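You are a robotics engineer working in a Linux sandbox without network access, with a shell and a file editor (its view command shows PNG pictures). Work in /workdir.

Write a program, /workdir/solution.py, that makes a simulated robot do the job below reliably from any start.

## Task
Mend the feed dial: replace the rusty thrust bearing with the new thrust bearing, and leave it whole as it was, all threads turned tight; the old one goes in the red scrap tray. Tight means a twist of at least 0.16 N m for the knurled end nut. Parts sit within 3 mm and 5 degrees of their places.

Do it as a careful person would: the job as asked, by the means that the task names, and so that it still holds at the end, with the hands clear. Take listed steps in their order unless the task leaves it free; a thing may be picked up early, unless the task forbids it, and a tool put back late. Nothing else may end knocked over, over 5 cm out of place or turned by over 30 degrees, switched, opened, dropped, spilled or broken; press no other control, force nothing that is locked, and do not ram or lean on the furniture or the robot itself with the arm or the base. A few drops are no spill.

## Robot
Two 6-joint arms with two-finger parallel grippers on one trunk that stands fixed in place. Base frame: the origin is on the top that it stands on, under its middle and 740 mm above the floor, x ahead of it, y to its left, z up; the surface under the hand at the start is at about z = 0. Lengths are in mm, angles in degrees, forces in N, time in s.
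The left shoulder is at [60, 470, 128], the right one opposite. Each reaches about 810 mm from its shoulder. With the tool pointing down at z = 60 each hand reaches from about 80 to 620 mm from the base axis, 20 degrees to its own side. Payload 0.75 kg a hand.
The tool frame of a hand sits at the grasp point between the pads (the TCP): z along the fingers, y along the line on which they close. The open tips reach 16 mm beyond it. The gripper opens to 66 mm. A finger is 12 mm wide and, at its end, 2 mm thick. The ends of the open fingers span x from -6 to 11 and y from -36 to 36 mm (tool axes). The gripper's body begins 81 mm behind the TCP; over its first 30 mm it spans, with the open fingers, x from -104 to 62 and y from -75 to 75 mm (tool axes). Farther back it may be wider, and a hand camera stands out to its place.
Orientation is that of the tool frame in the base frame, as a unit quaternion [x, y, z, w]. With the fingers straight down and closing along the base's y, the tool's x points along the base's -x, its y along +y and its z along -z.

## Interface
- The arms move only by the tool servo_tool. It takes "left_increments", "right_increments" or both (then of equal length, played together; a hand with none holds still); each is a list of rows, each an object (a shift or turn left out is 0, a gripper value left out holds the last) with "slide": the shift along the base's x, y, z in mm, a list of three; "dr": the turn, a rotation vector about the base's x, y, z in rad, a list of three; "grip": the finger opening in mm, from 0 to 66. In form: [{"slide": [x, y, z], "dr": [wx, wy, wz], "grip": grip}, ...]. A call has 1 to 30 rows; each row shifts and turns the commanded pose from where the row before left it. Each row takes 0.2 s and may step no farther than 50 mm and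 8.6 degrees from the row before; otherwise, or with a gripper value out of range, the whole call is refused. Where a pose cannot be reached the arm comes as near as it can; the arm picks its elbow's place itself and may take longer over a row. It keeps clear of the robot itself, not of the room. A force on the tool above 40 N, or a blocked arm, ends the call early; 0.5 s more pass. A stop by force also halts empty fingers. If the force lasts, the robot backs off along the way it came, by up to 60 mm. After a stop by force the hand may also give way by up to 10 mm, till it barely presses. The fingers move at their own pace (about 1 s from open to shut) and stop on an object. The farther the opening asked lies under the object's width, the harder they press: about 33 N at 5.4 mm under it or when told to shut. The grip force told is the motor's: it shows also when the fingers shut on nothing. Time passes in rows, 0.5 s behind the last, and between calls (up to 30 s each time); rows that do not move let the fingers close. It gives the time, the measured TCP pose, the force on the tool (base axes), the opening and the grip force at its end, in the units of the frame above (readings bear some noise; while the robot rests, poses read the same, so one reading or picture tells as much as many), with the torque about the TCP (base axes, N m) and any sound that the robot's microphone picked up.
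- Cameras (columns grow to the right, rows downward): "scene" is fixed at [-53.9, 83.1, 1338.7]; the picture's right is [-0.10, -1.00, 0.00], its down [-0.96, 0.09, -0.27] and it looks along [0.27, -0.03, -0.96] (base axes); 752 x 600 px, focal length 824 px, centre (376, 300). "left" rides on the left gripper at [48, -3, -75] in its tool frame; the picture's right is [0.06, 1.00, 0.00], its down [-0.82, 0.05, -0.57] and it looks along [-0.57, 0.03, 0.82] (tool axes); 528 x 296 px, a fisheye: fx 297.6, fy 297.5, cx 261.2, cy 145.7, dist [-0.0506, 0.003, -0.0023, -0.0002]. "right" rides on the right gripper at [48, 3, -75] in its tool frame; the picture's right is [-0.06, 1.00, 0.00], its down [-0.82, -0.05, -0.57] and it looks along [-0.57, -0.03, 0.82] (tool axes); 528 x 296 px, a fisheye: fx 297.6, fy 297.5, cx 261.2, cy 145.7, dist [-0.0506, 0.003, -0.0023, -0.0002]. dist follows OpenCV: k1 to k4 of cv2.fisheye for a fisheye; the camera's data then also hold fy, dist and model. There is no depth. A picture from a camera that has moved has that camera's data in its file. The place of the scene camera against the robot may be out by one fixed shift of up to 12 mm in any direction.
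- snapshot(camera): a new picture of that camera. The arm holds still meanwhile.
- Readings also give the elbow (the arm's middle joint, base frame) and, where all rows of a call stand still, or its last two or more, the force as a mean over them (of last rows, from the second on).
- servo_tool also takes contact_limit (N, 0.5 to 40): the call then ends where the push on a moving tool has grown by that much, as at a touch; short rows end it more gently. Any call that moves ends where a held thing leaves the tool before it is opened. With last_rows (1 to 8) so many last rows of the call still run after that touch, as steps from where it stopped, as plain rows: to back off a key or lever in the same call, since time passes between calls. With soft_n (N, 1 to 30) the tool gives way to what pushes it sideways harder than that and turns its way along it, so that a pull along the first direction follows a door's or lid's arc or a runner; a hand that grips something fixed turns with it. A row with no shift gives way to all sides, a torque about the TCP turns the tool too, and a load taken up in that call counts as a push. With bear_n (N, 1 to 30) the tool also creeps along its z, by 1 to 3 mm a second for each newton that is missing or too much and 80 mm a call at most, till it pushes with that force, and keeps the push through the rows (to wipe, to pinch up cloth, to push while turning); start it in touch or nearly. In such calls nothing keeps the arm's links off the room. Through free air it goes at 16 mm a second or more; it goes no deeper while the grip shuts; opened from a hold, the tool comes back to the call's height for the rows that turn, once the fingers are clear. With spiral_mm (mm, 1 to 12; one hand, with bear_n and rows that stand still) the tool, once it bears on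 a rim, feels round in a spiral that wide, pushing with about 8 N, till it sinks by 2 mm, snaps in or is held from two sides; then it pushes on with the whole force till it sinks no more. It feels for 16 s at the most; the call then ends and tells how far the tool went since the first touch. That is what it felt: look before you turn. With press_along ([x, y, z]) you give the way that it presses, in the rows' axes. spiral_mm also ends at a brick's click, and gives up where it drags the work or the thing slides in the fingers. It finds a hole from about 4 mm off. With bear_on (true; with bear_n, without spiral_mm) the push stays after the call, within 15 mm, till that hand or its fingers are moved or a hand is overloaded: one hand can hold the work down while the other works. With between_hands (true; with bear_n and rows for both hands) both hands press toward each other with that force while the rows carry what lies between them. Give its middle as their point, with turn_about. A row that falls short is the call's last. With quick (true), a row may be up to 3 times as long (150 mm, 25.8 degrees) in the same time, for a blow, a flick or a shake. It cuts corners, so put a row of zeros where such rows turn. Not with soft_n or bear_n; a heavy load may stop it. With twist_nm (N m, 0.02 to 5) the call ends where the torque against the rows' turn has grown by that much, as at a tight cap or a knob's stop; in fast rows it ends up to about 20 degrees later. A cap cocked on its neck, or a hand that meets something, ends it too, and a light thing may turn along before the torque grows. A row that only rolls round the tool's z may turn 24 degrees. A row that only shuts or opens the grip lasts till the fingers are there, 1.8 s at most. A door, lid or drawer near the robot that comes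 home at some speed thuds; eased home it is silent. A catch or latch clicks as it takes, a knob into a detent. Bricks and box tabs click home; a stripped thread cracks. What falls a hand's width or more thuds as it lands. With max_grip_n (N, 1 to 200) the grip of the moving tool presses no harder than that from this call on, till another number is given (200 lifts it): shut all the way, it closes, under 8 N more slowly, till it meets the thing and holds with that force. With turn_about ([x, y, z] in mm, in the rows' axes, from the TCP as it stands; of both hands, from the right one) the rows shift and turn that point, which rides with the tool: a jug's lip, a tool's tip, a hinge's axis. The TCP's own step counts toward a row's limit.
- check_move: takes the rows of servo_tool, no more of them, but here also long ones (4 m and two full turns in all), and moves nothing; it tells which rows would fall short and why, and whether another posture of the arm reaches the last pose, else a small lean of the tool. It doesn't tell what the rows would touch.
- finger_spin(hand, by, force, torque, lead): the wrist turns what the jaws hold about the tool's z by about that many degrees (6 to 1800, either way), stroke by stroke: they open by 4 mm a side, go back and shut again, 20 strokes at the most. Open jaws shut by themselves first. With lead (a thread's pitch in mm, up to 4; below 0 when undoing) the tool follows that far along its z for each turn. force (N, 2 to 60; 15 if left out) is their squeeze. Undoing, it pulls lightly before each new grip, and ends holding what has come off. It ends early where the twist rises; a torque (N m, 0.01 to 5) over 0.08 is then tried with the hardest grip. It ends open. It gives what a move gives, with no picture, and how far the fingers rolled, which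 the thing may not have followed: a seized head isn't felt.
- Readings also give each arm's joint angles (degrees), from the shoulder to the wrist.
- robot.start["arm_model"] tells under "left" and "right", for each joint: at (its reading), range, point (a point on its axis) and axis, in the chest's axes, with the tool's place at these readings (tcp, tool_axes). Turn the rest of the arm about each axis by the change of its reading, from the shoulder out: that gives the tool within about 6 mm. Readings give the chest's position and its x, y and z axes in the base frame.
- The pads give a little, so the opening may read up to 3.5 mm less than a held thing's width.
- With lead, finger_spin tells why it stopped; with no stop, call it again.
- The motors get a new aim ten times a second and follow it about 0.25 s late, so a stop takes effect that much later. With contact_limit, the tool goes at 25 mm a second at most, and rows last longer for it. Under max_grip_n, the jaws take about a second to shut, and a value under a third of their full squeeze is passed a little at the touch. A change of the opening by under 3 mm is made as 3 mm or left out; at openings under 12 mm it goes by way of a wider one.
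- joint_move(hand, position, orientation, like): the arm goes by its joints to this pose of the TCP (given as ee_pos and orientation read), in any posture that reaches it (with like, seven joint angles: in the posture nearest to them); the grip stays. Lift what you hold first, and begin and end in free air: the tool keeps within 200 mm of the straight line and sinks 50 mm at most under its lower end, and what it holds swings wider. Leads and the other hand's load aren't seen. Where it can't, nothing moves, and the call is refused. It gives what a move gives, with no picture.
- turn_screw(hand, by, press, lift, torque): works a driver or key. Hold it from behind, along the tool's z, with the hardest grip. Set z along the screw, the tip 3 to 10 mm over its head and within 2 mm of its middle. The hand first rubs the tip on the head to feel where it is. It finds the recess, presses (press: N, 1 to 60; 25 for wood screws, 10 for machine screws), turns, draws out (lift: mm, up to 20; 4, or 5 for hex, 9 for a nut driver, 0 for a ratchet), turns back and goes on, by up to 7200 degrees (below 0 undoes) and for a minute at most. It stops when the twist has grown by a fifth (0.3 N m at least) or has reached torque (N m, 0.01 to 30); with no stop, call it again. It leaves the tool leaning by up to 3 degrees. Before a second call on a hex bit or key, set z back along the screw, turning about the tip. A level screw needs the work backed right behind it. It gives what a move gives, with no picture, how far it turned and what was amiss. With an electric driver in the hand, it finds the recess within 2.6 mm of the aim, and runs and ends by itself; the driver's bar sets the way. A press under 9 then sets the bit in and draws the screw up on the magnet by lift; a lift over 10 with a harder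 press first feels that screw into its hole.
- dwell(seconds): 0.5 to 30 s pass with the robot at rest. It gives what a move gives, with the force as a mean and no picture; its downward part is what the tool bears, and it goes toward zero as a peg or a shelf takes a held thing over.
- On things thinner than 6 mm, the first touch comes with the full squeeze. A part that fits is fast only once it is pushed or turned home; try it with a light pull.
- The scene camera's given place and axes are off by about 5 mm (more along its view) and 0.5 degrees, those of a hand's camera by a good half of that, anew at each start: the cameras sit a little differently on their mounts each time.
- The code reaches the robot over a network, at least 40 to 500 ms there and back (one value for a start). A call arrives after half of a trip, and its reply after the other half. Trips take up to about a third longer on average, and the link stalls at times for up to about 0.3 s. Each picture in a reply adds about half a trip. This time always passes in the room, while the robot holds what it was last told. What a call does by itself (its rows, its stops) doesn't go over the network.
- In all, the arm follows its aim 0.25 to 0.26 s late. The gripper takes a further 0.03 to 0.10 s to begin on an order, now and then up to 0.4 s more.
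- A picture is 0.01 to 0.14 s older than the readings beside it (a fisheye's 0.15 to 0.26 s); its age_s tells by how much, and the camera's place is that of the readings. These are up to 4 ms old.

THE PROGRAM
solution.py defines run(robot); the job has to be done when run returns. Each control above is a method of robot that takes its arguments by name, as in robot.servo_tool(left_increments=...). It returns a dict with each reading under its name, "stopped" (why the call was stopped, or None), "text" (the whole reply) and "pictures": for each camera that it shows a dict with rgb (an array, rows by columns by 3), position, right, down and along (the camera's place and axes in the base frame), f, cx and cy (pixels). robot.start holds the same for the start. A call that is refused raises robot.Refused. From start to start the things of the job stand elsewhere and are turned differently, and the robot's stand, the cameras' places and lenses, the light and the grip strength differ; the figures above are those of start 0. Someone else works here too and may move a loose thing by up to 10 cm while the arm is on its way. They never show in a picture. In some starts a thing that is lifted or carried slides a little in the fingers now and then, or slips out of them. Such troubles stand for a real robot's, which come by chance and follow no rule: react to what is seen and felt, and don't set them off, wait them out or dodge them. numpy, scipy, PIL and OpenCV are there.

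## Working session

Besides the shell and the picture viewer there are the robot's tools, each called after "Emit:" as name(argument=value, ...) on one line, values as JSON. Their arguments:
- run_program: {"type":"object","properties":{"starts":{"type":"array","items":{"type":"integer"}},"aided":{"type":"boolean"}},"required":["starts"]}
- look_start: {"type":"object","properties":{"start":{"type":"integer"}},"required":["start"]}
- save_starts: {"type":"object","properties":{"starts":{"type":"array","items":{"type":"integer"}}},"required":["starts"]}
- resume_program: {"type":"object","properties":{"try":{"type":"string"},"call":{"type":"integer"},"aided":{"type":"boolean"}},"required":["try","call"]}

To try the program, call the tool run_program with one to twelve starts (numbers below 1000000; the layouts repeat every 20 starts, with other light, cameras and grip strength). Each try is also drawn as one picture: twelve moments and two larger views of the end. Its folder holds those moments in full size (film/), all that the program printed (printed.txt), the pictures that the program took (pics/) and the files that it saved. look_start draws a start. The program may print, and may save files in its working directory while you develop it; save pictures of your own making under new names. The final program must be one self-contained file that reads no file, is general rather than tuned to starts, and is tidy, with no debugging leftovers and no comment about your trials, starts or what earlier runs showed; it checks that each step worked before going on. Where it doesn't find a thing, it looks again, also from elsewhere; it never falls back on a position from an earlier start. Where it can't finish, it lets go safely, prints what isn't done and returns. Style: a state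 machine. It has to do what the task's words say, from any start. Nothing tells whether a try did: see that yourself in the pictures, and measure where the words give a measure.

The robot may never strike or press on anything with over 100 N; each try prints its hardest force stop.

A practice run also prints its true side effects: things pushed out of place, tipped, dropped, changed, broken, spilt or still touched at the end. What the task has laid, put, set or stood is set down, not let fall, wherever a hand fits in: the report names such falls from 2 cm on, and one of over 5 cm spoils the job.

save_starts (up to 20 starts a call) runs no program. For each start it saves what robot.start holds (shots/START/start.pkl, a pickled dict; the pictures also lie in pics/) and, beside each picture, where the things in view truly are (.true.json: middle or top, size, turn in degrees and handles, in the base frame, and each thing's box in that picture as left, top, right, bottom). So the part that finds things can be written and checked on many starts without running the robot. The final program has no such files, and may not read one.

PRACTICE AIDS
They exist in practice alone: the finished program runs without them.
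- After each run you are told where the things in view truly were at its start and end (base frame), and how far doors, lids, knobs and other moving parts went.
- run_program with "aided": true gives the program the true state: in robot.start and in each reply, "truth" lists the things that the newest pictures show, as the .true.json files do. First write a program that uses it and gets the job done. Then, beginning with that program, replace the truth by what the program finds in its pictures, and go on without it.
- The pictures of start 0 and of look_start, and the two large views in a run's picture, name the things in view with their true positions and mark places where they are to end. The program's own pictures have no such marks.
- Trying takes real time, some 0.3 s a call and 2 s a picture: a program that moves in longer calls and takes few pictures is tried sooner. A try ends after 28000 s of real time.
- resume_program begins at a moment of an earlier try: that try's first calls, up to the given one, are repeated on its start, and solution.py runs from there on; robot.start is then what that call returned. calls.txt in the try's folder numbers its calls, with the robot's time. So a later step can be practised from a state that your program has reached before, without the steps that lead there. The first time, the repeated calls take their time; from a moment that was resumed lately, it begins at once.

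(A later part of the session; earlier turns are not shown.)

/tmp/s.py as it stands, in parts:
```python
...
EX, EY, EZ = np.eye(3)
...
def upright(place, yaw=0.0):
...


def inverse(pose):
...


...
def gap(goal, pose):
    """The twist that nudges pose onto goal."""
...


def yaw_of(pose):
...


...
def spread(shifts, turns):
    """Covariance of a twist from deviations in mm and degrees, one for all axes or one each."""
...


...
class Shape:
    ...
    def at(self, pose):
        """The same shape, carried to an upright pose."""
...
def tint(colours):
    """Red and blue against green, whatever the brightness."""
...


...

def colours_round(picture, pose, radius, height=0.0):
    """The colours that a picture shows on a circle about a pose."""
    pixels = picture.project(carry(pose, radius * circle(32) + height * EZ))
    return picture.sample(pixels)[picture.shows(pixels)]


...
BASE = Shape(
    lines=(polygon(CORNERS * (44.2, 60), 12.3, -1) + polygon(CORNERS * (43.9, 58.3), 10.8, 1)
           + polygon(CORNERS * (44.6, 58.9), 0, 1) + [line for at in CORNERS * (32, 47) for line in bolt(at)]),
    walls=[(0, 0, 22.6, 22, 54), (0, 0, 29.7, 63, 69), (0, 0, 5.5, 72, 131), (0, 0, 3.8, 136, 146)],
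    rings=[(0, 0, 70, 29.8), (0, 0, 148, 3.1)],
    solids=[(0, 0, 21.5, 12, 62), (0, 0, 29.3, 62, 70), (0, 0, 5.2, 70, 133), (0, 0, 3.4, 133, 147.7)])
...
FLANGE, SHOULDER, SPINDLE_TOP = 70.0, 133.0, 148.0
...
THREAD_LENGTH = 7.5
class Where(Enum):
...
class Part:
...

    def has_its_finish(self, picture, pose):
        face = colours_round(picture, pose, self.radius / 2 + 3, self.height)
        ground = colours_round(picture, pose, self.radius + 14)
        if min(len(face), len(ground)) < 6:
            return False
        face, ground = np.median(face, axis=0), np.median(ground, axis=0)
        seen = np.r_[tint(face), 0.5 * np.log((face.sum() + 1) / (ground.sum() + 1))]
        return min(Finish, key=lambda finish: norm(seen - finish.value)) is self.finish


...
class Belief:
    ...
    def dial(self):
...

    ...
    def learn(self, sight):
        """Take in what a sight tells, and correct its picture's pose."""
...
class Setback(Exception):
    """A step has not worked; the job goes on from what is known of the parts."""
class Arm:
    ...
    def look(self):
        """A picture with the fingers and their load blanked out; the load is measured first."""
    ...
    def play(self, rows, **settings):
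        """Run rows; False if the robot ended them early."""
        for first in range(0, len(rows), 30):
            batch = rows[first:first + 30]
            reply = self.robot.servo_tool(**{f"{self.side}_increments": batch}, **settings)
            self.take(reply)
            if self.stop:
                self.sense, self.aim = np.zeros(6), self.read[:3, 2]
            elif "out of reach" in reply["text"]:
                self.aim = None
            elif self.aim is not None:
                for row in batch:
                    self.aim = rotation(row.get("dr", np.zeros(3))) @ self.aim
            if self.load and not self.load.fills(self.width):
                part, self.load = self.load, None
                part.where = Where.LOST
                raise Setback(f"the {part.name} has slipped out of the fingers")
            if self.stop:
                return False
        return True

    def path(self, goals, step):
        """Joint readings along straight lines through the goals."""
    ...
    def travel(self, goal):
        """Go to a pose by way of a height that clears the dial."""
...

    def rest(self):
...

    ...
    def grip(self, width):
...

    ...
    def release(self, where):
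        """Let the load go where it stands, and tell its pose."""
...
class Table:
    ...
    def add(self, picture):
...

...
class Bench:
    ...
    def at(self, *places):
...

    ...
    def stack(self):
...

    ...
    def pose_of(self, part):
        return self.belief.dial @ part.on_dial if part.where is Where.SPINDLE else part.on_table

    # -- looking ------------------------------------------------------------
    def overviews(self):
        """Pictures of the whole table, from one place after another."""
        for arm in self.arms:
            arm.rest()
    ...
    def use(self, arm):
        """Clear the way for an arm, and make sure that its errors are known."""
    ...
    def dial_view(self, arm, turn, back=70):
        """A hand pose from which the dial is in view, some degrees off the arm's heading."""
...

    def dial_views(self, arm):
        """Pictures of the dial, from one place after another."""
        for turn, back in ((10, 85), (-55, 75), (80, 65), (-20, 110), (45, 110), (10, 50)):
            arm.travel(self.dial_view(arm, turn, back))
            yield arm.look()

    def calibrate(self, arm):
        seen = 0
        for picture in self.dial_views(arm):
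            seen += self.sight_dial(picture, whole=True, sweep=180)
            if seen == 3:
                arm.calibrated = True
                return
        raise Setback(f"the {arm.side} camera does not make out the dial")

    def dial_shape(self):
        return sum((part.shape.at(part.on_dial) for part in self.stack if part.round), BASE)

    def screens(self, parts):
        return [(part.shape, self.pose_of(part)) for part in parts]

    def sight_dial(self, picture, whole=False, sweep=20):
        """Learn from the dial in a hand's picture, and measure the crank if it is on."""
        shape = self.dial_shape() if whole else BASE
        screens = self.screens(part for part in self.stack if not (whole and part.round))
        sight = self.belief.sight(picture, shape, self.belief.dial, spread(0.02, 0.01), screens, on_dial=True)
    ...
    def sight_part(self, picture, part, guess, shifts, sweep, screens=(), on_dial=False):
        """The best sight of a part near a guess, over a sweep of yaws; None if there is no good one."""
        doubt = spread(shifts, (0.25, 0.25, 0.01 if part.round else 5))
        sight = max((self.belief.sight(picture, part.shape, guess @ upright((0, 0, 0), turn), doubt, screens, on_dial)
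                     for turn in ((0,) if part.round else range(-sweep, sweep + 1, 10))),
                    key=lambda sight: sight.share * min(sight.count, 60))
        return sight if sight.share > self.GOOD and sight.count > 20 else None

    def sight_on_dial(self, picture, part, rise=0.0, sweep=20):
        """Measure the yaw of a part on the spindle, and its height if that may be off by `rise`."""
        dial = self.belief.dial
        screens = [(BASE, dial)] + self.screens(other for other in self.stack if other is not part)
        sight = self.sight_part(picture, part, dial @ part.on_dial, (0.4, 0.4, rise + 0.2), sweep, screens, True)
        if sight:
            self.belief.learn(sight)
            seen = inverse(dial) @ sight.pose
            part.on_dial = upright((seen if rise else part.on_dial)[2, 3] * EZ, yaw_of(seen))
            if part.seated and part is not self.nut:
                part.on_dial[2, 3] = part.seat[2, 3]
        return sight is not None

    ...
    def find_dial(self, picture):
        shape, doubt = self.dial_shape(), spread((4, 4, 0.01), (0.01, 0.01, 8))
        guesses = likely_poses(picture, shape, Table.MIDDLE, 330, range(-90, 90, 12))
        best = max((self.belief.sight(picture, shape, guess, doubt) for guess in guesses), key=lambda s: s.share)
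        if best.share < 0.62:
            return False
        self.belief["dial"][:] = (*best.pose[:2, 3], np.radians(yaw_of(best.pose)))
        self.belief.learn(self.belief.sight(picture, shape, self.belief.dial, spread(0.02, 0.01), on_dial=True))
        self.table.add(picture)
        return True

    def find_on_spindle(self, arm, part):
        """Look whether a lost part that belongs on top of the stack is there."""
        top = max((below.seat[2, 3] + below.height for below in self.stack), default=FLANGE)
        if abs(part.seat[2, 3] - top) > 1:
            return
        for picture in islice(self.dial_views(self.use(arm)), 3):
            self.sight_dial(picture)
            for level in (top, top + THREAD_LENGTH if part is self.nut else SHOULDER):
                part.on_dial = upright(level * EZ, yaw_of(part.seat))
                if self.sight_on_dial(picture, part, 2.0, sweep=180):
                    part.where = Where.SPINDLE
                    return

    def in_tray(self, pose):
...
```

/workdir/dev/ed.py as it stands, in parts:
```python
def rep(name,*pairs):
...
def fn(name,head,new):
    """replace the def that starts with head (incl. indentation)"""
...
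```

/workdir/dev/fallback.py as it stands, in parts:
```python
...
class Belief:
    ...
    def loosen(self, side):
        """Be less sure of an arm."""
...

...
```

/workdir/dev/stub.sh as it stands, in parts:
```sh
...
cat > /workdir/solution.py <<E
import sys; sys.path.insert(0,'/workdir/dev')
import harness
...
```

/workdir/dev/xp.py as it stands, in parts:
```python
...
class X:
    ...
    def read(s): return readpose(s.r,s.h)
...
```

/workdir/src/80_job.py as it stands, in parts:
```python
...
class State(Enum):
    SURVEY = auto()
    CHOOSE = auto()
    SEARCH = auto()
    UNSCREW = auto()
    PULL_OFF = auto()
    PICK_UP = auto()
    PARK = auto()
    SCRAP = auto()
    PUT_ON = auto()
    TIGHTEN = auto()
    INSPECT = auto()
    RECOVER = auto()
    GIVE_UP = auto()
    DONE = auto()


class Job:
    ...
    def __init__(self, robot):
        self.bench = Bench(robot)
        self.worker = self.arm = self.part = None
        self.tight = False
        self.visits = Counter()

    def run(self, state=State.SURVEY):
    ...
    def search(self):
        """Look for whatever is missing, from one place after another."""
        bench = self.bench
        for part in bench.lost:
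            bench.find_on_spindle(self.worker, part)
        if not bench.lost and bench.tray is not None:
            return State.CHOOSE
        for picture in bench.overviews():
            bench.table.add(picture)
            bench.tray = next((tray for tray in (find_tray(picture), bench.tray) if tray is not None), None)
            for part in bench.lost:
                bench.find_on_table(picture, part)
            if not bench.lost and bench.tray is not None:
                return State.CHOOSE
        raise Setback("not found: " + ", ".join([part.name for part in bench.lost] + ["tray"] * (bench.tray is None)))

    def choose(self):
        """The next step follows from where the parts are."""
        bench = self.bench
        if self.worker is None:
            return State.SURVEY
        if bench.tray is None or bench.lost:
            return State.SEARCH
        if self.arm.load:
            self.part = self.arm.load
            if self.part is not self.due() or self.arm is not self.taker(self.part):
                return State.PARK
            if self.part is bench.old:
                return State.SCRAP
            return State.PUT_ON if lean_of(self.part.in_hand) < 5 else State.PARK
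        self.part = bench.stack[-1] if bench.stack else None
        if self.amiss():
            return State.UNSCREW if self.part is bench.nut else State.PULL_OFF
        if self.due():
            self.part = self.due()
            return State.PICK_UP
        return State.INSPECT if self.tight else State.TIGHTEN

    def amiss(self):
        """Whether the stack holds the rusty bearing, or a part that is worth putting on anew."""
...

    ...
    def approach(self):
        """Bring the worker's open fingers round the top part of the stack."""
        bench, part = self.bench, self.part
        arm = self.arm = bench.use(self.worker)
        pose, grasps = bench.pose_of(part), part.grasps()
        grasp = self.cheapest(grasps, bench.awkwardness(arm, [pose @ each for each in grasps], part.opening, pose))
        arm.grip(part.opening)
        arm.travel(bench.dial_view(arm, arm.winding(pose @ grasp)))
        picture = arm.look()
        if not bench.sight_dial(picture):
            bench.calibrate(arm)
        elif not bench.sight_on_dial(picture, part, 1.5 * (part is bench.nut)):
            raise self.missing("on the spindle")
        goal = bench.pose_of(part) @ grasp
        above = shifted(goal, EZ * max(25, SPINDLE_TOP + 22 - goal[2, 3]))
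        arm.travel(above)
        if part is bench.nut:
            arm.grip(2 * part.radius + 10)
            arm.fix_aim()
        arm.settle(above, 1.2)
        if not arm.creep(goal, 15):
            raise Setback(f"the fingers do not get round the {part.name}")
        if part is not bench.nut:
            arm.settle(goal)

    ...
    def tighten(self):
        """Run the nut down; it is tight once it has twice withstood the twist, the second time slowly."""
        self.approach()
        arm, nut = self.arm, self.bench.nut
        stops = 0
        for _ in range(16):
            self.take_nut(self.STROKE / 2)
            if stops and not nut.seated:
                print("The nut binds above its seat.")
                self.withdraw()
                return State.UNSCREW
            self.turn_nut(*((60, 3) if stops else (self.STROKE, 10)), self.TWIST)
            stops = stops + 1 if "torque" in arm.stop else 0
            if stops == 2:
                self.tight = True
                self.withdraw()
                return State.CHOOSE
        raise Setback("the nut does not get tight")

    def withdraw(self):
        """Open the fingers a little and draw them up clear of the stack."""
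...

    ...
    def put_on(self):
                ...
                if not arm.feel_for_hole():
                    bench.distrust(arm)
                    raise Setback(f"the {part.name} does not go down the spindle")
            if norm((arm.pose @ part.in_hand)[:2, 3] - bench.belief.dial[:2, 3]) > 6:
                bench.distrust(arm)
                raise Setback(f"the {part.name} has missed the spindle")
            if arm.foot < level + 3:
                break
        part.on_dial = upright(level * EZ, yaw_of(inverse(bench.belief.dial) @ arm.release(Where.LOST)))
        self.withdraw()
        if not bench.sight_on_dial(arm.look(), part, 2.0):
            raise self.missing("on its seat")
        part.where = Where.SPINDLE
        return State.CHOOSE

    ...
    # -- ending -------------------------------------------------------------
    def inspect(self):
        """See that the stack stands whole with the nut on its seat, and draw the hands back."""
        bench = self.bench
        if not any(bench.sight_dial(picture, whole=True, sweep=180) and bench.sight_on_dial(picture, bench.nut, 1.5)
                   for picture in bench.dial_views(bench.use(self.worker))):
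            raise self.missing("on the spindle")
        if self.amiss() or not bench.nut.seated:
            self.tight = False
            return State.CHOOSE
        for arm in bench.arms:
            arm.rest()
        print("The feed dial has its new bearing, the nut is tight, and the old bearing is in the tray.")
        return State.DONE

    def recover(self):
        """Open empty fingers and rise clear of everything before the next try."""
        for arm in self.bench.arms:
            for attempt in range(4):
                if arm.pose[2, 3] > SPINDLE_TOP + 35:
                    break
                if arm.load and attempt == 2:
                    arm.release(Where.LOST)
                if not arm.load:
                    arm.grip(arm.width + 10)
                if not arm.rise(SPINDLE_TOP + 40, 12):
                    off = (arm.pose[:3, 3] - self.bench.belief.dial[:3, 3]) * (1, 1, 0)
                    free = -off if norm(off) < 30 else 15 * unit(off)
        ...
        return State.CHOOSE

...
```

```bash
cd /workdir && cp -r src dev/src_v3 && cat > /tmp/e.py <<'E'
import sys; sys.path.insert(0,'/workdir/dev')
from ed import *
rep('20','''def colours_round(''','''def is_yellow(colours):
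    return tint(colours)[..., 1] < -0.33


def colours_round(''')
fn('75','dial_views','''
    def dial_views(self, arm):
        """Pictures in which the dial is made out, from one place after another."""
        for turn, back in ((10, 85), (-55, 75), (80, 65), (-20, 110), (45, 110), (10, 50)):
            arm.travel(self.dial_view(arm, turn, back))
            if not arm.load and arm.width < 60:
                arm.grip(66)
            picture = arm.look()
            if self.sight_dial(picture, [part for part in self.stack[:-1] if part.round]):
                yield picture
''')
fn('75','calibrate','''
    def calibrate(self, arm):
        """Learn an arm's errors from three views of the dial; with an empty hand, also measure the stack."""
        poses = {part: [] for part in self.stack if not arm.load and (part is self.stack[-1] or not part.round)}
        views = 0
        for views, picture in enumerate(islice(self.dial_views(arm), 3), 1):
            for part in poses:
                if self.sight_on_dial(picture, part, 2.0 * (part is self.stack[-1]), sweep=180):
                    poses[part].append(part.on_dial)
        if views < 3:
            raise Setback(f"the {arm.side} camera does not make out the dial")
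        arm.calibrated = True
        for part, seen in poses.items():
            if seen:
                part.on_dial = min(seen, key=lambda pose: sum(norm(gap(pose, other) * (1, 1, 1, 40, 40, 40))
                                                              for other in seen))
            elif part is self.stack[-1]:
                raise self.missing(part, "on the spindle")
''')
fn('75','dial_shape','''
    def dial_shape(self, parts):
        return sum((part.shape.at(part.on_dial) for part in parts), BASE)
''')
fn('75','sight_dial','''
    def sight_dial(self, picture, parts=()):
        """Learn from the dial's base, and from some parts on it, in a hand's picture."""
        belief, shape = self.belief, self.dial_shape(parts)
        screens = self.screens(part for part in self.stack if part not in parts)
        sight, doubt = belief.sight(picture, shape, belief.dial, FIXED, screens, on_dial=True), belief.doubt
        if sight.share < 0.7:
            belief.loosen(picture.side)
            wide = belief.sight(picture, shape, belief.dial, FIXED, screens, on_dial=True)
            if wide.share > max(sight.share + 0.08, 0.6) and wide.count >= 80:
                sight = wide
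            else:
                belief.doubt = doubt
        if sight.share < self.GOOD or sight.count < 40:
            return False
        belief.learn(sight)
        self.table.add(picture)
        return True
''')
rep('75','key=lambda sight: sight.share * min(sight.count, 60))','key=lambda sight: (sight.share - 0.3) * sight.count)',
'''        if sight:
            self.belief.learn(sight)
            seen = inverse(dial) @ sight.pose
''','''        if sight and part is self.nut and is_yellow(part.face(picture, sight.pose)).sum() < 8:
            sight = None
        if sight:
            self.belief.learn(sight)
            seen = inverse(dial) @ sight.pose
''',
'''        shape, doubt = self.dial_shape(), spread((4, 4, 0.01), (0.01, 0.01, 8))
''','''        shape = self.dial_shape(part for part in self.stack if part.round)
        doubt = spread((4, 4, 0.01), (0.01, 0.01, 8))
''',
'''        return self.belief.dial @ part.on_dial if part.where is Where.SPINDLE else part.on_table
''','''        return self.belief.dial @ part.on_dial if part.where is Where.SPINDLE else part.on_table

    def missing(self, part, where):
        part.on_table, part.where = self.pose_of(part), Where.LOST
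        return Setback(f"the {part.name} is not seen {where}")
''')
fn('75','find_on_spindle','''
    def find_on_spindle(self, arm, part):
        """Look whether a part that was lost over the stack, and belongs on top of it, is there."""
        top = max((below.seat[2, 3] + below.height for below in self.stack), default=FLANGE)
        if abs(part.seat[2, 3] - top) > 1 or norm(part.on_table[:2, 3] - self.belief.dial[:2, 3]) > 30:
            return
        for picture in islice(self.dial_views(self.use(arm)), 3):
            for level in (top, top + THREAD_LENGTH if part is self.nut else SHOULDER):
                part.on_dial = upright(level * EZ, yaw_of(part.seat))
                if self.sight_on_dial(picture, part, 2.0, sweep=180):
                    part.where = Where.SPINDLE
                    return
''')
rep('40','''    def has_its_finish(self, picture, pose):
        face = colours_round(picture, pose, self.radius / 2 + 3, self.height)
        ground = colours_round(picture, pose, self.radius + 14)
''','''    def face(self, picture, pose):
        """The colours of the upper face."""
        return np.vstack([colours_round(picture, pose, radius, self.height)
                          for radius in (self.radius / 2 + 3, self.radius - 2.5)])

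    def has_its_finish(self, picture, pose):
        face, ground = self.face(picture, pose), colours_round(picture, pose, self.radius + 14)
''')
rep('60','''        part, self.load = self.load, None
        pose, part.where = self.pose @ part.in_hand, where
        self.grip(min(part.opening, self.width + 11))
        return upright(pose[:3, 3], yaw_of(pose))
''','''        part, self.load = self.load, None
        pose = self.pose @ part.in_hand
        part.on_table, part.where = upright(pose[:3, 3], yaw_of(pose)), where
        self.grip(min(part.opening, self.width + 11))
        return part.on_table
''')
fn('80','missing','')
s=open('/workdir/src/80_job.py').read().replace('self.missing(','bench.missing(part, ')
s=s.replace('bench.missing(part, "between the fingers")','bench.missing(nut, "between the fingers")')
open('/workdir/src/80_job.py','w').write(s)
fn('80','inspect','''
    def inspect(self):
        """Measure from three sides how the stack sits."""
        bench = self.bench
        self.worker.calibrated = False
        bench.use(self.worker)
        self.inspected = True
        self.tight &= bench.nut in bench.stack and bench.nut.seated
        return State.CHOOSE

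    def finish(self):
        for arm in self.bench.arms:
            arm.rest()
        print("The feed dial has its new bearing, the nut is tight, and the old bearing is in the tray.")
        return State.DONE
''')
rep('80','''    INSPECT = auto()
''','''    INSPECT = auto()
    FINISH = auto()
''','''        self.tight = False
        self.visits''','''        self.tight = False
        self.inspected = True
        self.visits''','''        if self.amiss():
            return State.UNSCREW if''','''        if not self.inspected and (self.amiss() or self.tight):
            return State.INSPECT
        if self.amiss():
            return State.UNSCREW if''','return State.INSPECT if self.tight else State.TIGHTEN','return State.FINISH if self.tight else State.TIGHTEN',
'''                self.tight = True
                self.withdraw()''','''                self.tight, self.inspected = True, False
                self.withdraw()''',
'''        part.on_dial = upright(level * EZ, yaw_of(inverse(bench.belief.dial) @ arm.release(Where.LOST)))
''','''        part.on_dial = upright(level * EZ, yaw_of(inverse(bench.belief.dial) @ arm.release(Where.LOST)))
        self.inspected = False
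''','''        for arm in self.bench.arms:
            for attempt in range(4):''','''        self.inspected = False
        for arm in self.bench.arms:
            for attempt in range(4):''')
E
python /tmp/e.py && python dev/build.py /tmp/s.py && python dev/names.py /tmp/s.py; grep -n "missing" src/80_job.py; dev/stub.sh
```

```text
undefined set()
unused {'inspect', 'survey', 'score', 'on_level', 'unscrew', 'put_on', 'tighten', 'pull_off', 'give_up', 'scrap', 'search', 'choose', 'pick_up'}
unknown attrs {'T'}
long [] 1696 lines
63:        """Look for whatever is missing, from one place after another."""
151:            raise bench.missing(part, "on the spindle")
177:            raise bench.missing(nut, "between the fingers")
291:            raise bench.missing(part, "on its seat")
314:                raise bench.missing(part, "where it was")
343:            raise bench.missing(part, "where it was put")
367:            raise bench.missing(part, "in the tray")
```

Emit:
run_program(starts=[106,116,107,120,121,122,123,124,125,128], aided=true)

```text
start 106: the program ran to its end; ended at 1517 s after 1059 calls; force stops 0; side effects: none; picture: runs/022_start106/film.png
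truly, at the start (base frame, mm): new thrust bearing middle [375.0, 41.0, 6.0], turned 158.0 degrees; graduated drum middle [370.0, -80.0, 93.0], turned -90.0 degrees; black lock ring middle [370.0, -80.0, 110.0], turned -90.0 degrees; ball crank middle [370.0, -86.0, 143.0], turned -90.0 degrees; knurled end nut middle [370.0, -80.0, 144.0], turned -90.0 degrees; red scrap tray top [214.0, 96.0, 4.0], turned -159.0 degrees; red scrap tray middle [214.0, 96.0, 13.0], turned 21.0 degrees; blue twist drill middle [300.0, 341.0, 30.0], turned -90.0 degrees; feed dial leaflet middle [626.0, -190.0, 133.0], turned -100.0 degrees; bronze reducing sleeve middle [438.0, 341.0, 30.0], turned -90.0 degrees; red bar stop middle [309.0, 397.0, 30.0], turned -90.0 degrees
truly, at the end (base frame, mm): graduated drum middle [370.0, -80.0, 93.0], turned -90.0 degrees; black lock ring middle [370.0, -80.0, 110.0], turned -90.0 degrees; ball crank middle [370.0, -86.0, 143.0], turned -89.0 degrees; knurled end nut middle [370.0, -80.0, 144.0], turned -176.0 degrees; rusty thrust bearing middle [212.0, 99.0, 10.0], turned -30.0 degrees; red scrap tray top [214.0, 96.0, 4.0], turned -159.0 degrees; green countersink middle [309.0, 453.0, 30.0], turned -90.0 degrees; red bar stop middle [309.0, 397.0, 30.0], turned -90.0 degrees; yellow center drill middle [311.0, 509.0, 30.0], turned -90.0 degrees; blue twist drill middle [300.0, 341.0, 30.0], turned -90.0 degrees; tooling board middle [355.0, 425.0, 15.0], turned -90.0 degrees; bronze reducing sleeve middle [438.0, 453.0, 30.0], turned -90.0 degrees; bronze reducing sleeve middle [438.0, 397.0, 30.0], turned -90.0 degrees; bronze reducing sleeve middle [438.0, 509.0, 30.0], turned -90.0 degrees; bronze reducing sleeve middle [438.0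, 341.0, 30.0], turned -90.0 degrees
PARK: the end nut has slipped out of the fingers
Not done: the nut is not known to be tight
calls 1059 clock 1517.2 cpu 149

start 116: the program ran to its end; ended at 910 s after 684 calls; force stops 0; side effects: none; picture: runs/022_start116/film.png
truly, at the start (base frame, mm): new thrust bearing middle [269.0, 3.0, 6.0], turned -60.0 degrees; graduated drum middle [370.0, -30.0, 93.0], turned -90.0 degrees; black lock ring middle [370.0, -30.0, 110.0], turned -90.0 degrees; ball crank middle [370.0, -36.0, 143.0], turned -90.0 degrees; knurled end nut middle [370.0, -30.0, 144.0], turned -90.0 degrees; red scrap tray top [323.0, 147.0, 4.0], turned -110.0 degrees; red scrap tray middle [323.0, 147.0, 13.0], turned 70.0 degrees; blue twist drill middle [300.0, 391.0, 30.0], turned -90.0 degrees; feed dial leaflet middle [604.0, 78.0, 133.0], turned -93.0 degrees; bronze reducing sleeve middle [438.0, 391.0, 30.0], turned -90.0 degrees; red bar stop middle [309.0, 447.0, 30.0], turned -90.0 degrees
truly, at the end (base frame, mm): new thrust bearing middle [370.0, -30.0, 76.0], turned -135.0 degrees; graduated drum middle [370.0, -30.0, 93.0], turned -90.0 degrees; black lock ring middle [370.0, -30.0, 110.0], turned -90.0 degrees; ball crank middle [370.0, -36.0, 143.0], turned -90.0 degrees; knurled end nut middle [370.0, -30.0, 144.0], turned -15.0 degrees; rusty thrust bearing middle [321.0, 149.0, 10.0], turned -30.0 degrees; red scrap tray top [323.0, 147.0, 4.0], turned -110.0 degrees; red bar stop middle [309.0, 447.0, 30.0], turned -90.0 degrees; blue twist drill middle [300.0, 391.0, 30.0], turned -90.0 degrees; green countersink middle [309.0, 503.0, 30.0], turned -90.0 degrees; yellow center drill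 middle [310.0, 559.0, 30.0], turned -90.0 degrees; tooling board middle [355.0, 475.0, 15.0], turned -90.0 degrees; bronze reducing sleeve middle [438.0, 447.0, 30.0], turned -90.0 degrees; bronze reducing sleeve middle [438.0, 391.0, 30.0], turned -90.0 degrees; bronze reducing sleeve middle [438.0, 503.0, 30.0], turned -90.0 degrees; red scrap tray middle [323.0, 147.0, 13.0], turned 70.0 degrees
The feed dial has its new bearing, the nut is tight, and the old bearing is in the tray.
calls 684 clock 909.7 cpu 49

start 107: the program ran to its end; ended at 858 s after 658 calls; force stops 0; side effects: none; picture: runs/022_start107/film.png
truly, at the start (base frame, mm): new thrust bearing middle [175.0, -136.0, 6.0], turned 64.0 degrees; graduated drum middle [320.0, -80.0, 93.0], turned -90.0 degrees; black lock ring middle [320.0, -80.0, 110.0], turned -90.0 degrees; ball crank middle [320.0, -86.0, 143.0], turned -90.0 degrees; knurled end nut middle [320.0, -80.0, 144.0], turned -90.0 degrees; rusty thrust bearing middle [320.0, -80.0, 76.0], turned -90.0 degrees; red scrap tray top [297.0, 157.0, 4.0], turned 99.0 degrees; green countersink middle [259.0, 453.0, 30.0], turned -90.0 degrees; yellow center drill middle [260.0, 509.0, 30.0], turned -90.0 degrees; bronze reducing sleeve middle [388.0, 453.0, 30.0], turned -90.0 degrees; red bar stop middle [259.0, 397.0, 30.0], turned -90.0 degrees; bronze reducing sleeve middle [388.0, 509.0, 30.0], turned -90.0 degrees; bronze reducing sleeve middle [388.0, 397.0, 30.0], turned -90.0 degrees; tooling board middle [305.0, 425.0, 15.0], turned -90.0 degrees; blue twist drill middle [250.0, 341.0, 30.0], turned -90.0 degrees; bronze reducing sleeve middle [388.0, 341.0, 30.0], turned -90.0 degrees
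truly, at the end (base frame, mm): graduated drum middle [320.0, -80.0, 93.0], turned -90.0 degrees; black lock ring middle [320.0, -80.0, 110.0], turned -90.0 degrees; ball crank middle [320.0, -86.0, 143.0], turned -90.0 degrees; knurled end nut middle [320.0, -80.0, 144.0], turned 44.0 degrees; rusty thrust bearing middle [293.0, 162.0, 10.0], turned -16.0 degrees; red scrap tray top [297.0, 157.0, 4.0], turned 99.0 degrees; green countersink middle [259.0, 453.0, 30.0], turned -90.0 degrees; red bar stop middle [259.0, 397.0, 30.0], turned -90.0 degrees; yellow center drill middle [260.0, 509.0, 30.0], turned -90.0 degrees; blue twist drill middle [250.0, 341.0, 30.0], turned -90.0 degrees; tooling board middle [305.0, 425.0, 15.0], turned -90.0 degrees; bronze reducing sleeve middle [388.0, 453.0, 30.0], turned -90.0 degrees; bronze reducing sleeve middle [388.0, 397.0, 30.0], turned -90.0 degrees; bronze reducing sleeve middle [388.0, 509.0, 30.0], turned -90.0 degrees; bronze reducing sleeve middle [388.0, 341.0, 30.0], turned -90.0 degrees; red scrap tray middle [297.0, 157.0, 13.0], turned -81.0 degrees
The feed dial has its new bearing, the nut is tight, and the old bearing is in the tray.
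calls 658 clock 857.6 cpu 48

start 120: the program ran to its end; ended at 1023 s after 675 calls; force stops 0; side effects: none; picture: runs/022_start120/film.png
truly, at the start (base frame, mm): new thrust bearing middle [262.0, -99.0, 6.0], turned 177.0 degrees; graduated drum middle [370.0, -30.0, 93.0], turned -90.0 degrees; black lock ring middle [370.0, -30.0, 110.0], turned -90.0 degrees; ball crank middle [370.0, -36.0, 143.0], turned -90.0 degrees; knurled end nut middle [370.0, -30.0, 144.0], turned -90.0 degrees; red scrap tray top [402.0, 232.0, 4.0], turned 7.0 degrees; red scrap tray middle [402.0, 232.0, 13.0], turned -173.0 degrees; feed dial leaflet middle [568.0, -98.0, 133.0], turned -103.0 degrees; blue twist drill middle [300.0, 391.0, 30.0], turned -90.0 degrees; bronze reducing sleeve middle [438.0, 391.0, 30.0], turned -90.0 degrees
truly, at the end (base frame, mm): graduated drum middle [370.0, -30.0, 93.0], turned -90.0 degrees; black lock ring middle [370.0, -30.0, 110.0], turned -91.0 degrees; ball crank middle [370.0, -36.0, 143.0], turned -89.0 degrees; knurled end nut middle [370.0, -30.0, 144.0], turned 0.0 degrees; rusty thrust bearing middle [401.0, 231.0, 10.0], turned -88.0 degrees; red scrap tray top [402.0, 232.0, 4.0], turned 7.0 degrees; red bar stop middle [309.0, 447.0, 30.0], turned -90.0 degrees; blue twist drill middle [300.0, 391.0, 30.0], turned -90.0 degrees; green countersink middle [309.0, 503.0, 30.0], turned -90.0 degrees; yellow center drill middle [311.0, 559.0, 30.0], turned -90.0 degrees; tooling board middle [355.0, 475.0, 15.0], turned -90.0 degrees; bronze reducing sleeve middle [438.0, 447.0, 30.0], turned -90.0 degrees; bronze reducing sleeve middle [438.0, 391.0, 30.0], turned -90.0 degrees; bronze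 reducing sleeve middle [438.0, 503.0, 30.0], turned -90.0 degrees; red scrap tray middle [402.0, 232.0, 13.0], turned -173.0 degrees
PICK_UP: the new bearing is not seen where it was
PUT_ON: the new bearing has slipped out of the fingers
The feed dial has its new bearing, the nut is tight, and the old bearing is in the tray.
calls 675 clock 1023.0 cpu 50

start 121: the program ran to its end; ended at 1040 s after 672 calls; force stops 0; side effects: none; picture: runs/022_start121/film.png
truly, at the start (base frame, mm): new thrust bearing middle [191.0, -11.0, 6.0], turned 87.0 degrees; graduated drum middle [370.0, -30.0, 93.0], turned -90.0 degrees; black lock ring middle [370.0, -30.0, 110.0], turned -90.0 degrees; ball crank middle [370.0, -36.0, 143.0], turned -90.0 degrees; knurled end nut middle [370.0, -30.0, 144.0], turned -90.0 degrees; red scrap tray top [359.0, 223.0, 4.0], turned 84.0 degrees; red scrap tray middle [359.0, 223.0, 13.0], turned -96.0 degrees; blue twist drill middle [300.0, 391.0, 30.0], turned -90.0 degrees; bronze reducing sleeve middle [438.0, 391.0, 30.0], turned -90.0 degrees; feed dial leaflet middle [588.0, -138.0, 133.0], turned -93.0 degrees; red bar stop middle [309.0, 447.0, 30.0], turned -90.0 degrees; bronze reducing sleeve middle [438.0, 447.0, 30.0], turned -90.0 degrees; tooling board middle [355.0, 475.0, 15.0], turned -90.0 degrees; green countersink middle [309.0, 503.0, 30.0], turned -90.0 degrees
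truly, at the end (base frame, mm): graduated drum middle [370.0, -30.0, 93.0], turned -90.0 degrees; black lock ring middle [370.0, -30.0, 110.0], turned -90.0 degrees; ball crank middle [370.0, -36.0, 143.0], turned -91.0 degrees; knurled end nut middle [370.0, -30.0, 144.0], turned 27.0 degrees; rusty thrust bearing middle [361.0, 224.0, 10.0], turned 15.0 degrees; red scrap tray top [359.0, 223.0, 4.0], turned 84.0 degrees; red bar stop middle [309.0, 447.0, 30.0], turned -90.0 degrees; blue twist drill middle [300.0, 391.0, 30.0], turned -90.0 degrees; green countersink middle [309.0, 503.0, 30.0], turned -90.0 degrees; tooling board middle [355.0, 475.0, 15.0], turned -90.0 degrees; bronze reducing sleeve middle [438.0, 447.0, 30.0], turned -90.0 degrees; bronze reducing sleeve middle [438.0, 391.0, 30.0], turned -90.0 degrees; bronze reducing sleeve middle [438.0, 503.0, 30.0], turned -90.0 degrees; bronze reducing sleeve middle [438.0, 559.0, 30.0], turned -90.0 degrees; red scrap tray middle [359.0, 223.0, 13.0], turned -96.0 degrees
PICK_UP: the new bearing is not seen where it was
The feed dial has its new bearing, the nut is tight, and the old bearing is in the tray.
calls 672 clock 1039.4 cpu 52

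start 122: the program ran to its end; ended at 932 s after 696 calls; force stops 0; side effects: none; picture: runs/022_start122/film.png
truly, at the start (base frame, mm): new thrust bearing middle [170.0, -88.0, 6.0], turned -46.0 degrees; graduated drum middle [370.0, -130.0, 93.0], turned -90.0 degrees; black lock ring middle [370.0, -130.0, 110.0], turned -90.0 degrees; ball crank middle [370.0, -136.0, 143.0], turned -90.0 degrees; knurled end nut middle [370.0, -130.0, 144.0], turned -90.0 degrees; rusty thrust bearing middle [370.0, -130.0, 76.0], turned -90.0 degrees; red scrap tray top [388.0, 58.0, 4.0], turned 96.0 degrees; yellow center drill middle [311.0, 459.0, 30.0], turned -90.0 degrees; green countersink middle [309.0, 403.0, 30.0], turned -90.0 degrees; red bar stop middle [309.0, 347.0, 30.0], turned -90.0 degrees; bronze reducing sleeve middle [438.0, 459.0, 30.0], turned -90.0 degrees; bronze reducing sleeve middle [438.0, 403.0, 30.0], turned -90.0 degrees; tooling board middle [355.0, 375.0, 15.0], turned -90.0 degrees; blue twist drill middle [300.0, 291.0, 30.0], turned -90.0 degrees; bronze reducing sleeve middle [438.0, 347.0, 30.0], turned -90.0 degrees; bronze reducing sleeve middle [438.0, 291.0, 30.0], turned -90.0 degrees
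truly, at the end (base frame, mm): graduated drum middle [370.0, -130.0, 93.0], turned -90.0 degrees; black lock ring middle [370.0, -130.0, 110.0], turned -90.0 degrees; ball crank middle [370.0, -136.0, 143.0], turned -90.0 degrees; knurled end nut middle [370.0, -130.0, 144.0], turned -66.0 degrees; rusty thrust bearing middle [388.0, 59.0, 10.0], turned -46.0 degrees; red scrap tray top [388.0, 58.0, 4.0], turned 96.0 degrees; green countersink middle [309.0, 403.0, 30.0], turned -90.0 degrees; red bar stop middle [309.0, 347.0, 30.0], turned -90.0 degrees; blue twist drill middle [300.0, 291.0, 30.0], turned -90.0 degrees; tooling board middle [355.0, 375.0, 15.0], turned -90.0 degrees; bronze reducing sleeve middle [438.0, 459.0, 30.0], turned -90.0 degrees; bronze reducing sleeve middle [438.0, 403.0, 30.0], turned -90.0 degrees; bronze reducing sleeve middle [438.0, 347.0, 30.0], turned -90.0 degrees; bronze reducing sleeve middle [438.0, 291.0, 30.0], turned -90.0 degrees
PICK_UP: the end nut is not seen where it was
The feed dial has its new bearing, the nut is tight, and the old bearing is in the tray.
calls 696 clock 932.0 cpu 49

start 123: the program ran to its end; ended at 1071 s after 690 calls; force stops 0; side effects: none; picture: runs/022_start123/film.png
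truly, at the start (base frame, mm): new thrust bearing middle [378.0, -164.0, 6.0], turned -58.0 degrees; graduated drum middle [370.0, -30.0, 93.0], turned -90.0 degrees; black lock ring middle [370.0, -30.0, 110.0], turned -90.0 degrees; ball crank middle [370.0, -36.0, 143.0], turned -90.0 degrees; knurled end nut middle [370.0, -30.0, 144.0], turned -90.0 degrees; rusty thrust bearing middle [370.0, -30.0, 76.0], turned -90.0 degrees; red scrap tray top [340.0, 164.0, 4.0], turned 71.0 degrees; red scrap tray middle [340.0, 164.0, 13.0], turned -109.0 degrees; feed dial leaflet middle [608.0, -132.0, 133.0], turned -88.0 degrees; blue twist drill middle [300.0, 391.0, 30.0], turned -90.0 degrees
truly, at the end (base frame, mm): graduated drum middle [370.0, -30.0, 93.0], turned -92.0 degrees; black lock ring middle [370.0, -30.0, 110.0], turned -90.0 degrees; ball crank middle [370.0, -36.0, 143.0], turned -90.0 degrees; knurled end nut middle [370.0, -30.0, 144.0], turned 11.0 degrees; rusty thrust bearing middle [339.0, 167.0, 10.0], turned -45.0 degrees; red scrap tray top [340.0, 164.0, 4.0], turned 71.0 degrees; red bar stop middle [309.0, 447.0, 30.0], turned -90.0 degrees; blue twist drill middle [300.0, 391.0, 30.0], turned -90.0 degrees; green countersink middle [309.0, 503.0, 30.0], turned -90.0 degrees; yellow center drill middle [310.0, 559.0, 30.0], turned -90.0 degrees; tooling board middle [355.0, 475.0, 15.0], turned -90.0 degrees; bronze reducing sleeve middle [438.0, 391.0, 30.0], turned -90.0 degrees; red scrap tray middle [340.0, 164.0, 13.0], turned -109.0 degrees
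PARK: the crank has slipped out of the fingers
The feed dial has its new bearing, the nut is tight, and the old bearing is in the tray.
calls 690 clock 1070.5 cpu 57

start 124: the program ran to its end; ended at 723 s after 466 calls; force stops 0; side effects: none; picture: runs/022_start124/film.png
truly, at the start (base frame, mm): new thrust bearing middle [109.0, 45.0, 6.0], turned 63.0 degrees; graduated drum middle [320.0, -80.0, 93.0], turned -90.0 degrees; black lock ring middle [320.0, -80.0, 110.0], turned -90.0 degrees; ball crank middle [320.0, -86.0, 143.0], turned -90.0 degrees; knurled end nut middle [320.0, -80.0, 144.0], turned -90.0 degrees; red scrap tray top [341.0, 100.0, 4.0], turned 80.0 degrees; red scrap tray middle [341.0, 100.0, 13.0], turned -100.0 degrees; blue twist drill middle [250.0, 341.0, 30.0], turned -90.0 degrees; feed dial leaflet middle [598.0, -126.0, 133.0], turned -89.0 degrees; bronze reducing sleeve middle [388.0, 341.0, 30.0], turned -90.0 degrees; red bar stop middle [259.0, 397.0, 30.0], turned -90.0 degrees; bronze reducing sleeve middle [388.0, 397.0, 30.0], turned -90.0 degrees
truly, at the end (base frame, mm): new thrust bearing middle [109.0, 45.0, 6.0], turned 63.0 degrees; graduated drum middle [320.0, -80.0, 93.0], turned -89.0 degrees; black lock ring middle [320.0, -80.0, 110.0], turned -83.0 degrees; ball crank middle [316.0, -84.0, 143.0], turned -136.0 degrees; knurled end nut middle [231.0, -191.0, 9.0], turned 65.0 degrees; red scrap tray top [341.0, 100.0, 4.0], turned 80.0 degrees; green countersink middle [259.0, 453.0, 30.0], turned -90.0 degrees; red bar stop middle [259.0, 397.0, 30.0], turned -90.0 degrees; yellow center drill middle [261.0, 509.0, 30.0], turned -90.0 degrees; blue twist drill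 middle [250.0, 341.0, 30.0], turned -90.0 degrees; tooling board middle [305.0, 425.0, 15.0], turned -90.0 degrees; bronze reducing sleeve middle [388.0, 453.0, 30.0], turned -90.0 degrees; bronze reducing sleeve middle [388.0, 397.0, 30.0], turned -90.0 degrees; bronze reducing sleeve middle [388.0, 509.0, 30.0], turned -90.0 degrees; bronze reducing sleeve middle [388.0, 341.0, 30.0], turned -90.0 degrees
PULL_OFF: the fingers did not close on the crank
PULL_OFF: the fingers did not close on the crank
PULL_OFF: the fingers did not close on the crank
PULL_OFF: the fingers did not close on the crank
PULL_OFF: the fingers did not close on the crank
PULL_OFF: the fingers did not close on the crank
PULL_OFF: the fingers did not close on the crank
PULL_OFF: the fingers did not close on the crank
PULL_OFF: the fingers did not close on the crank
PULL_OFF: the fingers did not close on the crank
Not done: the new bearing is not on the spindle; the end nut is not on the spindle; the rusty bearing is not in the tray; the nut is not known to be tight
calls 466 clock 722.9 cpu 105

start 125: the program ran to its end; ended at 1016 s after 678 calls; force stops 0; side effects: none; picture: runs/022_start125/film.png
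truly, at the start (base frame, mm): new thrust bearing middle [238.0, -106.0, 6.0], turned -114.0 degrees; graduated drum middle [320.0, -180.0, 93.0], turned -90.0 degrees; black lock ring middle [320.0, -180.0, 110.0], turned -90.0 degrees; ball crank middle [320.0, -186.0, 143.0], turned -90.0 degrees; knurled end nut middle [320.0, -180.0, 144.0], turned -90.0 degrees; red scrap tray top [324.0, 84.0, 4.0], turned 78.0 degrees; yellow center drill middle [261.0, 409.0, 30.0], turned -90.0 degrees; bronze reducing sleeve middle [388.0, 409.0, 30.0], turned -90.0 degrees; green countersink middle [259.0, 353.0, 30.0], turned -90.0 degrees; bronze reducing sleeve middle [388.0, 353.0, 30.0], turned -90.0 degrees; red bar stop middle [259.0, 297.0, 30.0], turned -90.0 degrees; tooling board middle [305.0, 325.0, 15.0], turned -90.0 degrees; bronze reducing sleeve middle [388.0, 297.0, 30.0], turned -90.0 degrees; blue twist drill middle [250.0, 241.0, 30.0], turned -90.0 degrees; bronze reducing sleeve middle [388.0, 241.0, 30.0], turned -90.0 degrees; feed dial leaflet middle [617.0, -222.0, 133.0], turned -90.0 degrees
truly, at the end (base frame, mm): new thrust bearing middle [320.0, -180.0, 76.0], turned 123.0 degrees; graduated drum middle [320.0, -180.0, 93.0], turned -88.0 degrees; black lock ring middle [320.0, -180.0, 110.0], turned -88.0 degrees; ball crank middle [320.0, -186.0, 143.0], turned -89.0 degrees; knurled end nut middle [320.0, -180.0, 144.0], turned 22.0 degrees; rusty thrust bearing middle [330.0, 83.0, 10.0], turned -15.0 degrees; red scrap tray top [324.0, 84.0, 4.0], turned 78.0 degrees; yellow center drill middle [261.0, 409.0, 30.0], turned -90.0 degrees; green countersink middle [259.0, 353.0, 30.0], turned -90.0 degrees; red bar stop middle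 [259.0, 297.0, 30.0], turned -90.0 degrees; bronze reducing sleeve middle [388.0, 409.0, 30.0], turned -90.0 degrees; bronze reducing sleeve middle [388.0, 353.0, 30.0], turned -90.0 degrees; tooling board middle [305.0, 325.0, 15.0], turned -90.0 degrees; blue twist drill middle [250.0, 241.0, 30.0], turned -90.0 degrees; bronze reducing sleeve middle [388.0, 297.0, 30.0], turned -90.0 degrees; bronze reducing sleeve middle [388.0, 241.0, 30.0], turned -90.0 degrees
PULL_OFF: the rusty bearing has slipped out of the fingers
The feed dial has its new bearing, the nut is tight, and the old bearing is in the tray.
calls 678 clock 1015.7 cpu 49

start 128: the program ran to its end; ended at 956 s after 645 calls; force stops 0; side effects: none; picture: runs/022_start128/film.png
truly, at the start (base frame, mm): new thrust bearing middle [171.0, 119.0, 6.0], turned -171.0 degrees; graduated drum middle [320.0, -80.0, 93.0], turned -90.0 degrees; black lock ring middle [320.0, -80.0, 110.0], turned -90.0 degrees; ball crank middle [320.0, -86.0, 143.0], turned -90.0 degrees; knurled end nut middle [320.0, -80.0, 144.0], turned -90.0 degrees; red scrap tray top [303.0, 117.0, 4.0], turned 80.0 degrees; red scrap tray middle [303.0, 117.0, 13.0], turned -100.0 degrees; feed dial leaflet middle [536.0, -88.0, 133.0], turned -93.0 degrees; blue twist drill middle [250.0, 341.0, 30.0], turned -90.0 degrees; bronze reducing sleeve middle [388.0, 341.0, 30.0], turned -90.0 degrees; red bar stop middle [259.0, 397.0, 30.0], turned -90.0 degrees; bronze reducing sleeve middle [388.0, 397.0, 30.0], turned -90.0 degrees; tooling board middle [305.0, 425.0, 15.0], turned -90.0 degrees
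truly, at the end (base frame, mm): new thrust bearing middle [320.0, -80.0, 76.0], turned 24.0 degrees; graduated drum middle [320.0, -80.0, 93.0], turned -90.0 degrees; black lock ring middle [320.0, -80.0, 110.0], turned -90.0 degrees; ball crank middle [320.0, -86.0, 143.0], turned -90.0 degrees; knurled end nut middle [320.0, -80.0, 144.0], turned 18.0 degrees; rusty thrust bearing middle [303.0, 119.0, 10.0], turned 0.0 degrees; red scrap tray top [303.0, 117.0, 4.0], turned 80.0 degrees; green countersink middle [259.0, 453.0, 30.0], turned -90.0 degrees; red bar stop middle [259.0, 397.0, 30.0], turned -90.0 degrees; yellow center drill middle [261.0, 509.0, 30.0], turned -90.0 degrees; blue twist drill middle [250.0, 341.0, 30.0], turned -90.0 degrees; tooling board middle [305.0, 425.0, 15.0], turned -90.0 degrees; bronze reducing sleeve middle [388.0, 453.0, 30.0], turned -90.0 degrees; bronze reducing sleeve middle [388.0, 397.0, 30.0], turned -90.0 degrees; bronze reducing sleeve middle [388.0, 509.0, 30.0], turned -90.0 degrees; bronze reducing sleeve middle [388.0, 341.0, 30.0], turned -90.0 degrees
The feed dial has its new bearing, the nut is tight, and the old bearing is in the tray.
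calls 645 clock 955.8 cpu 48
```

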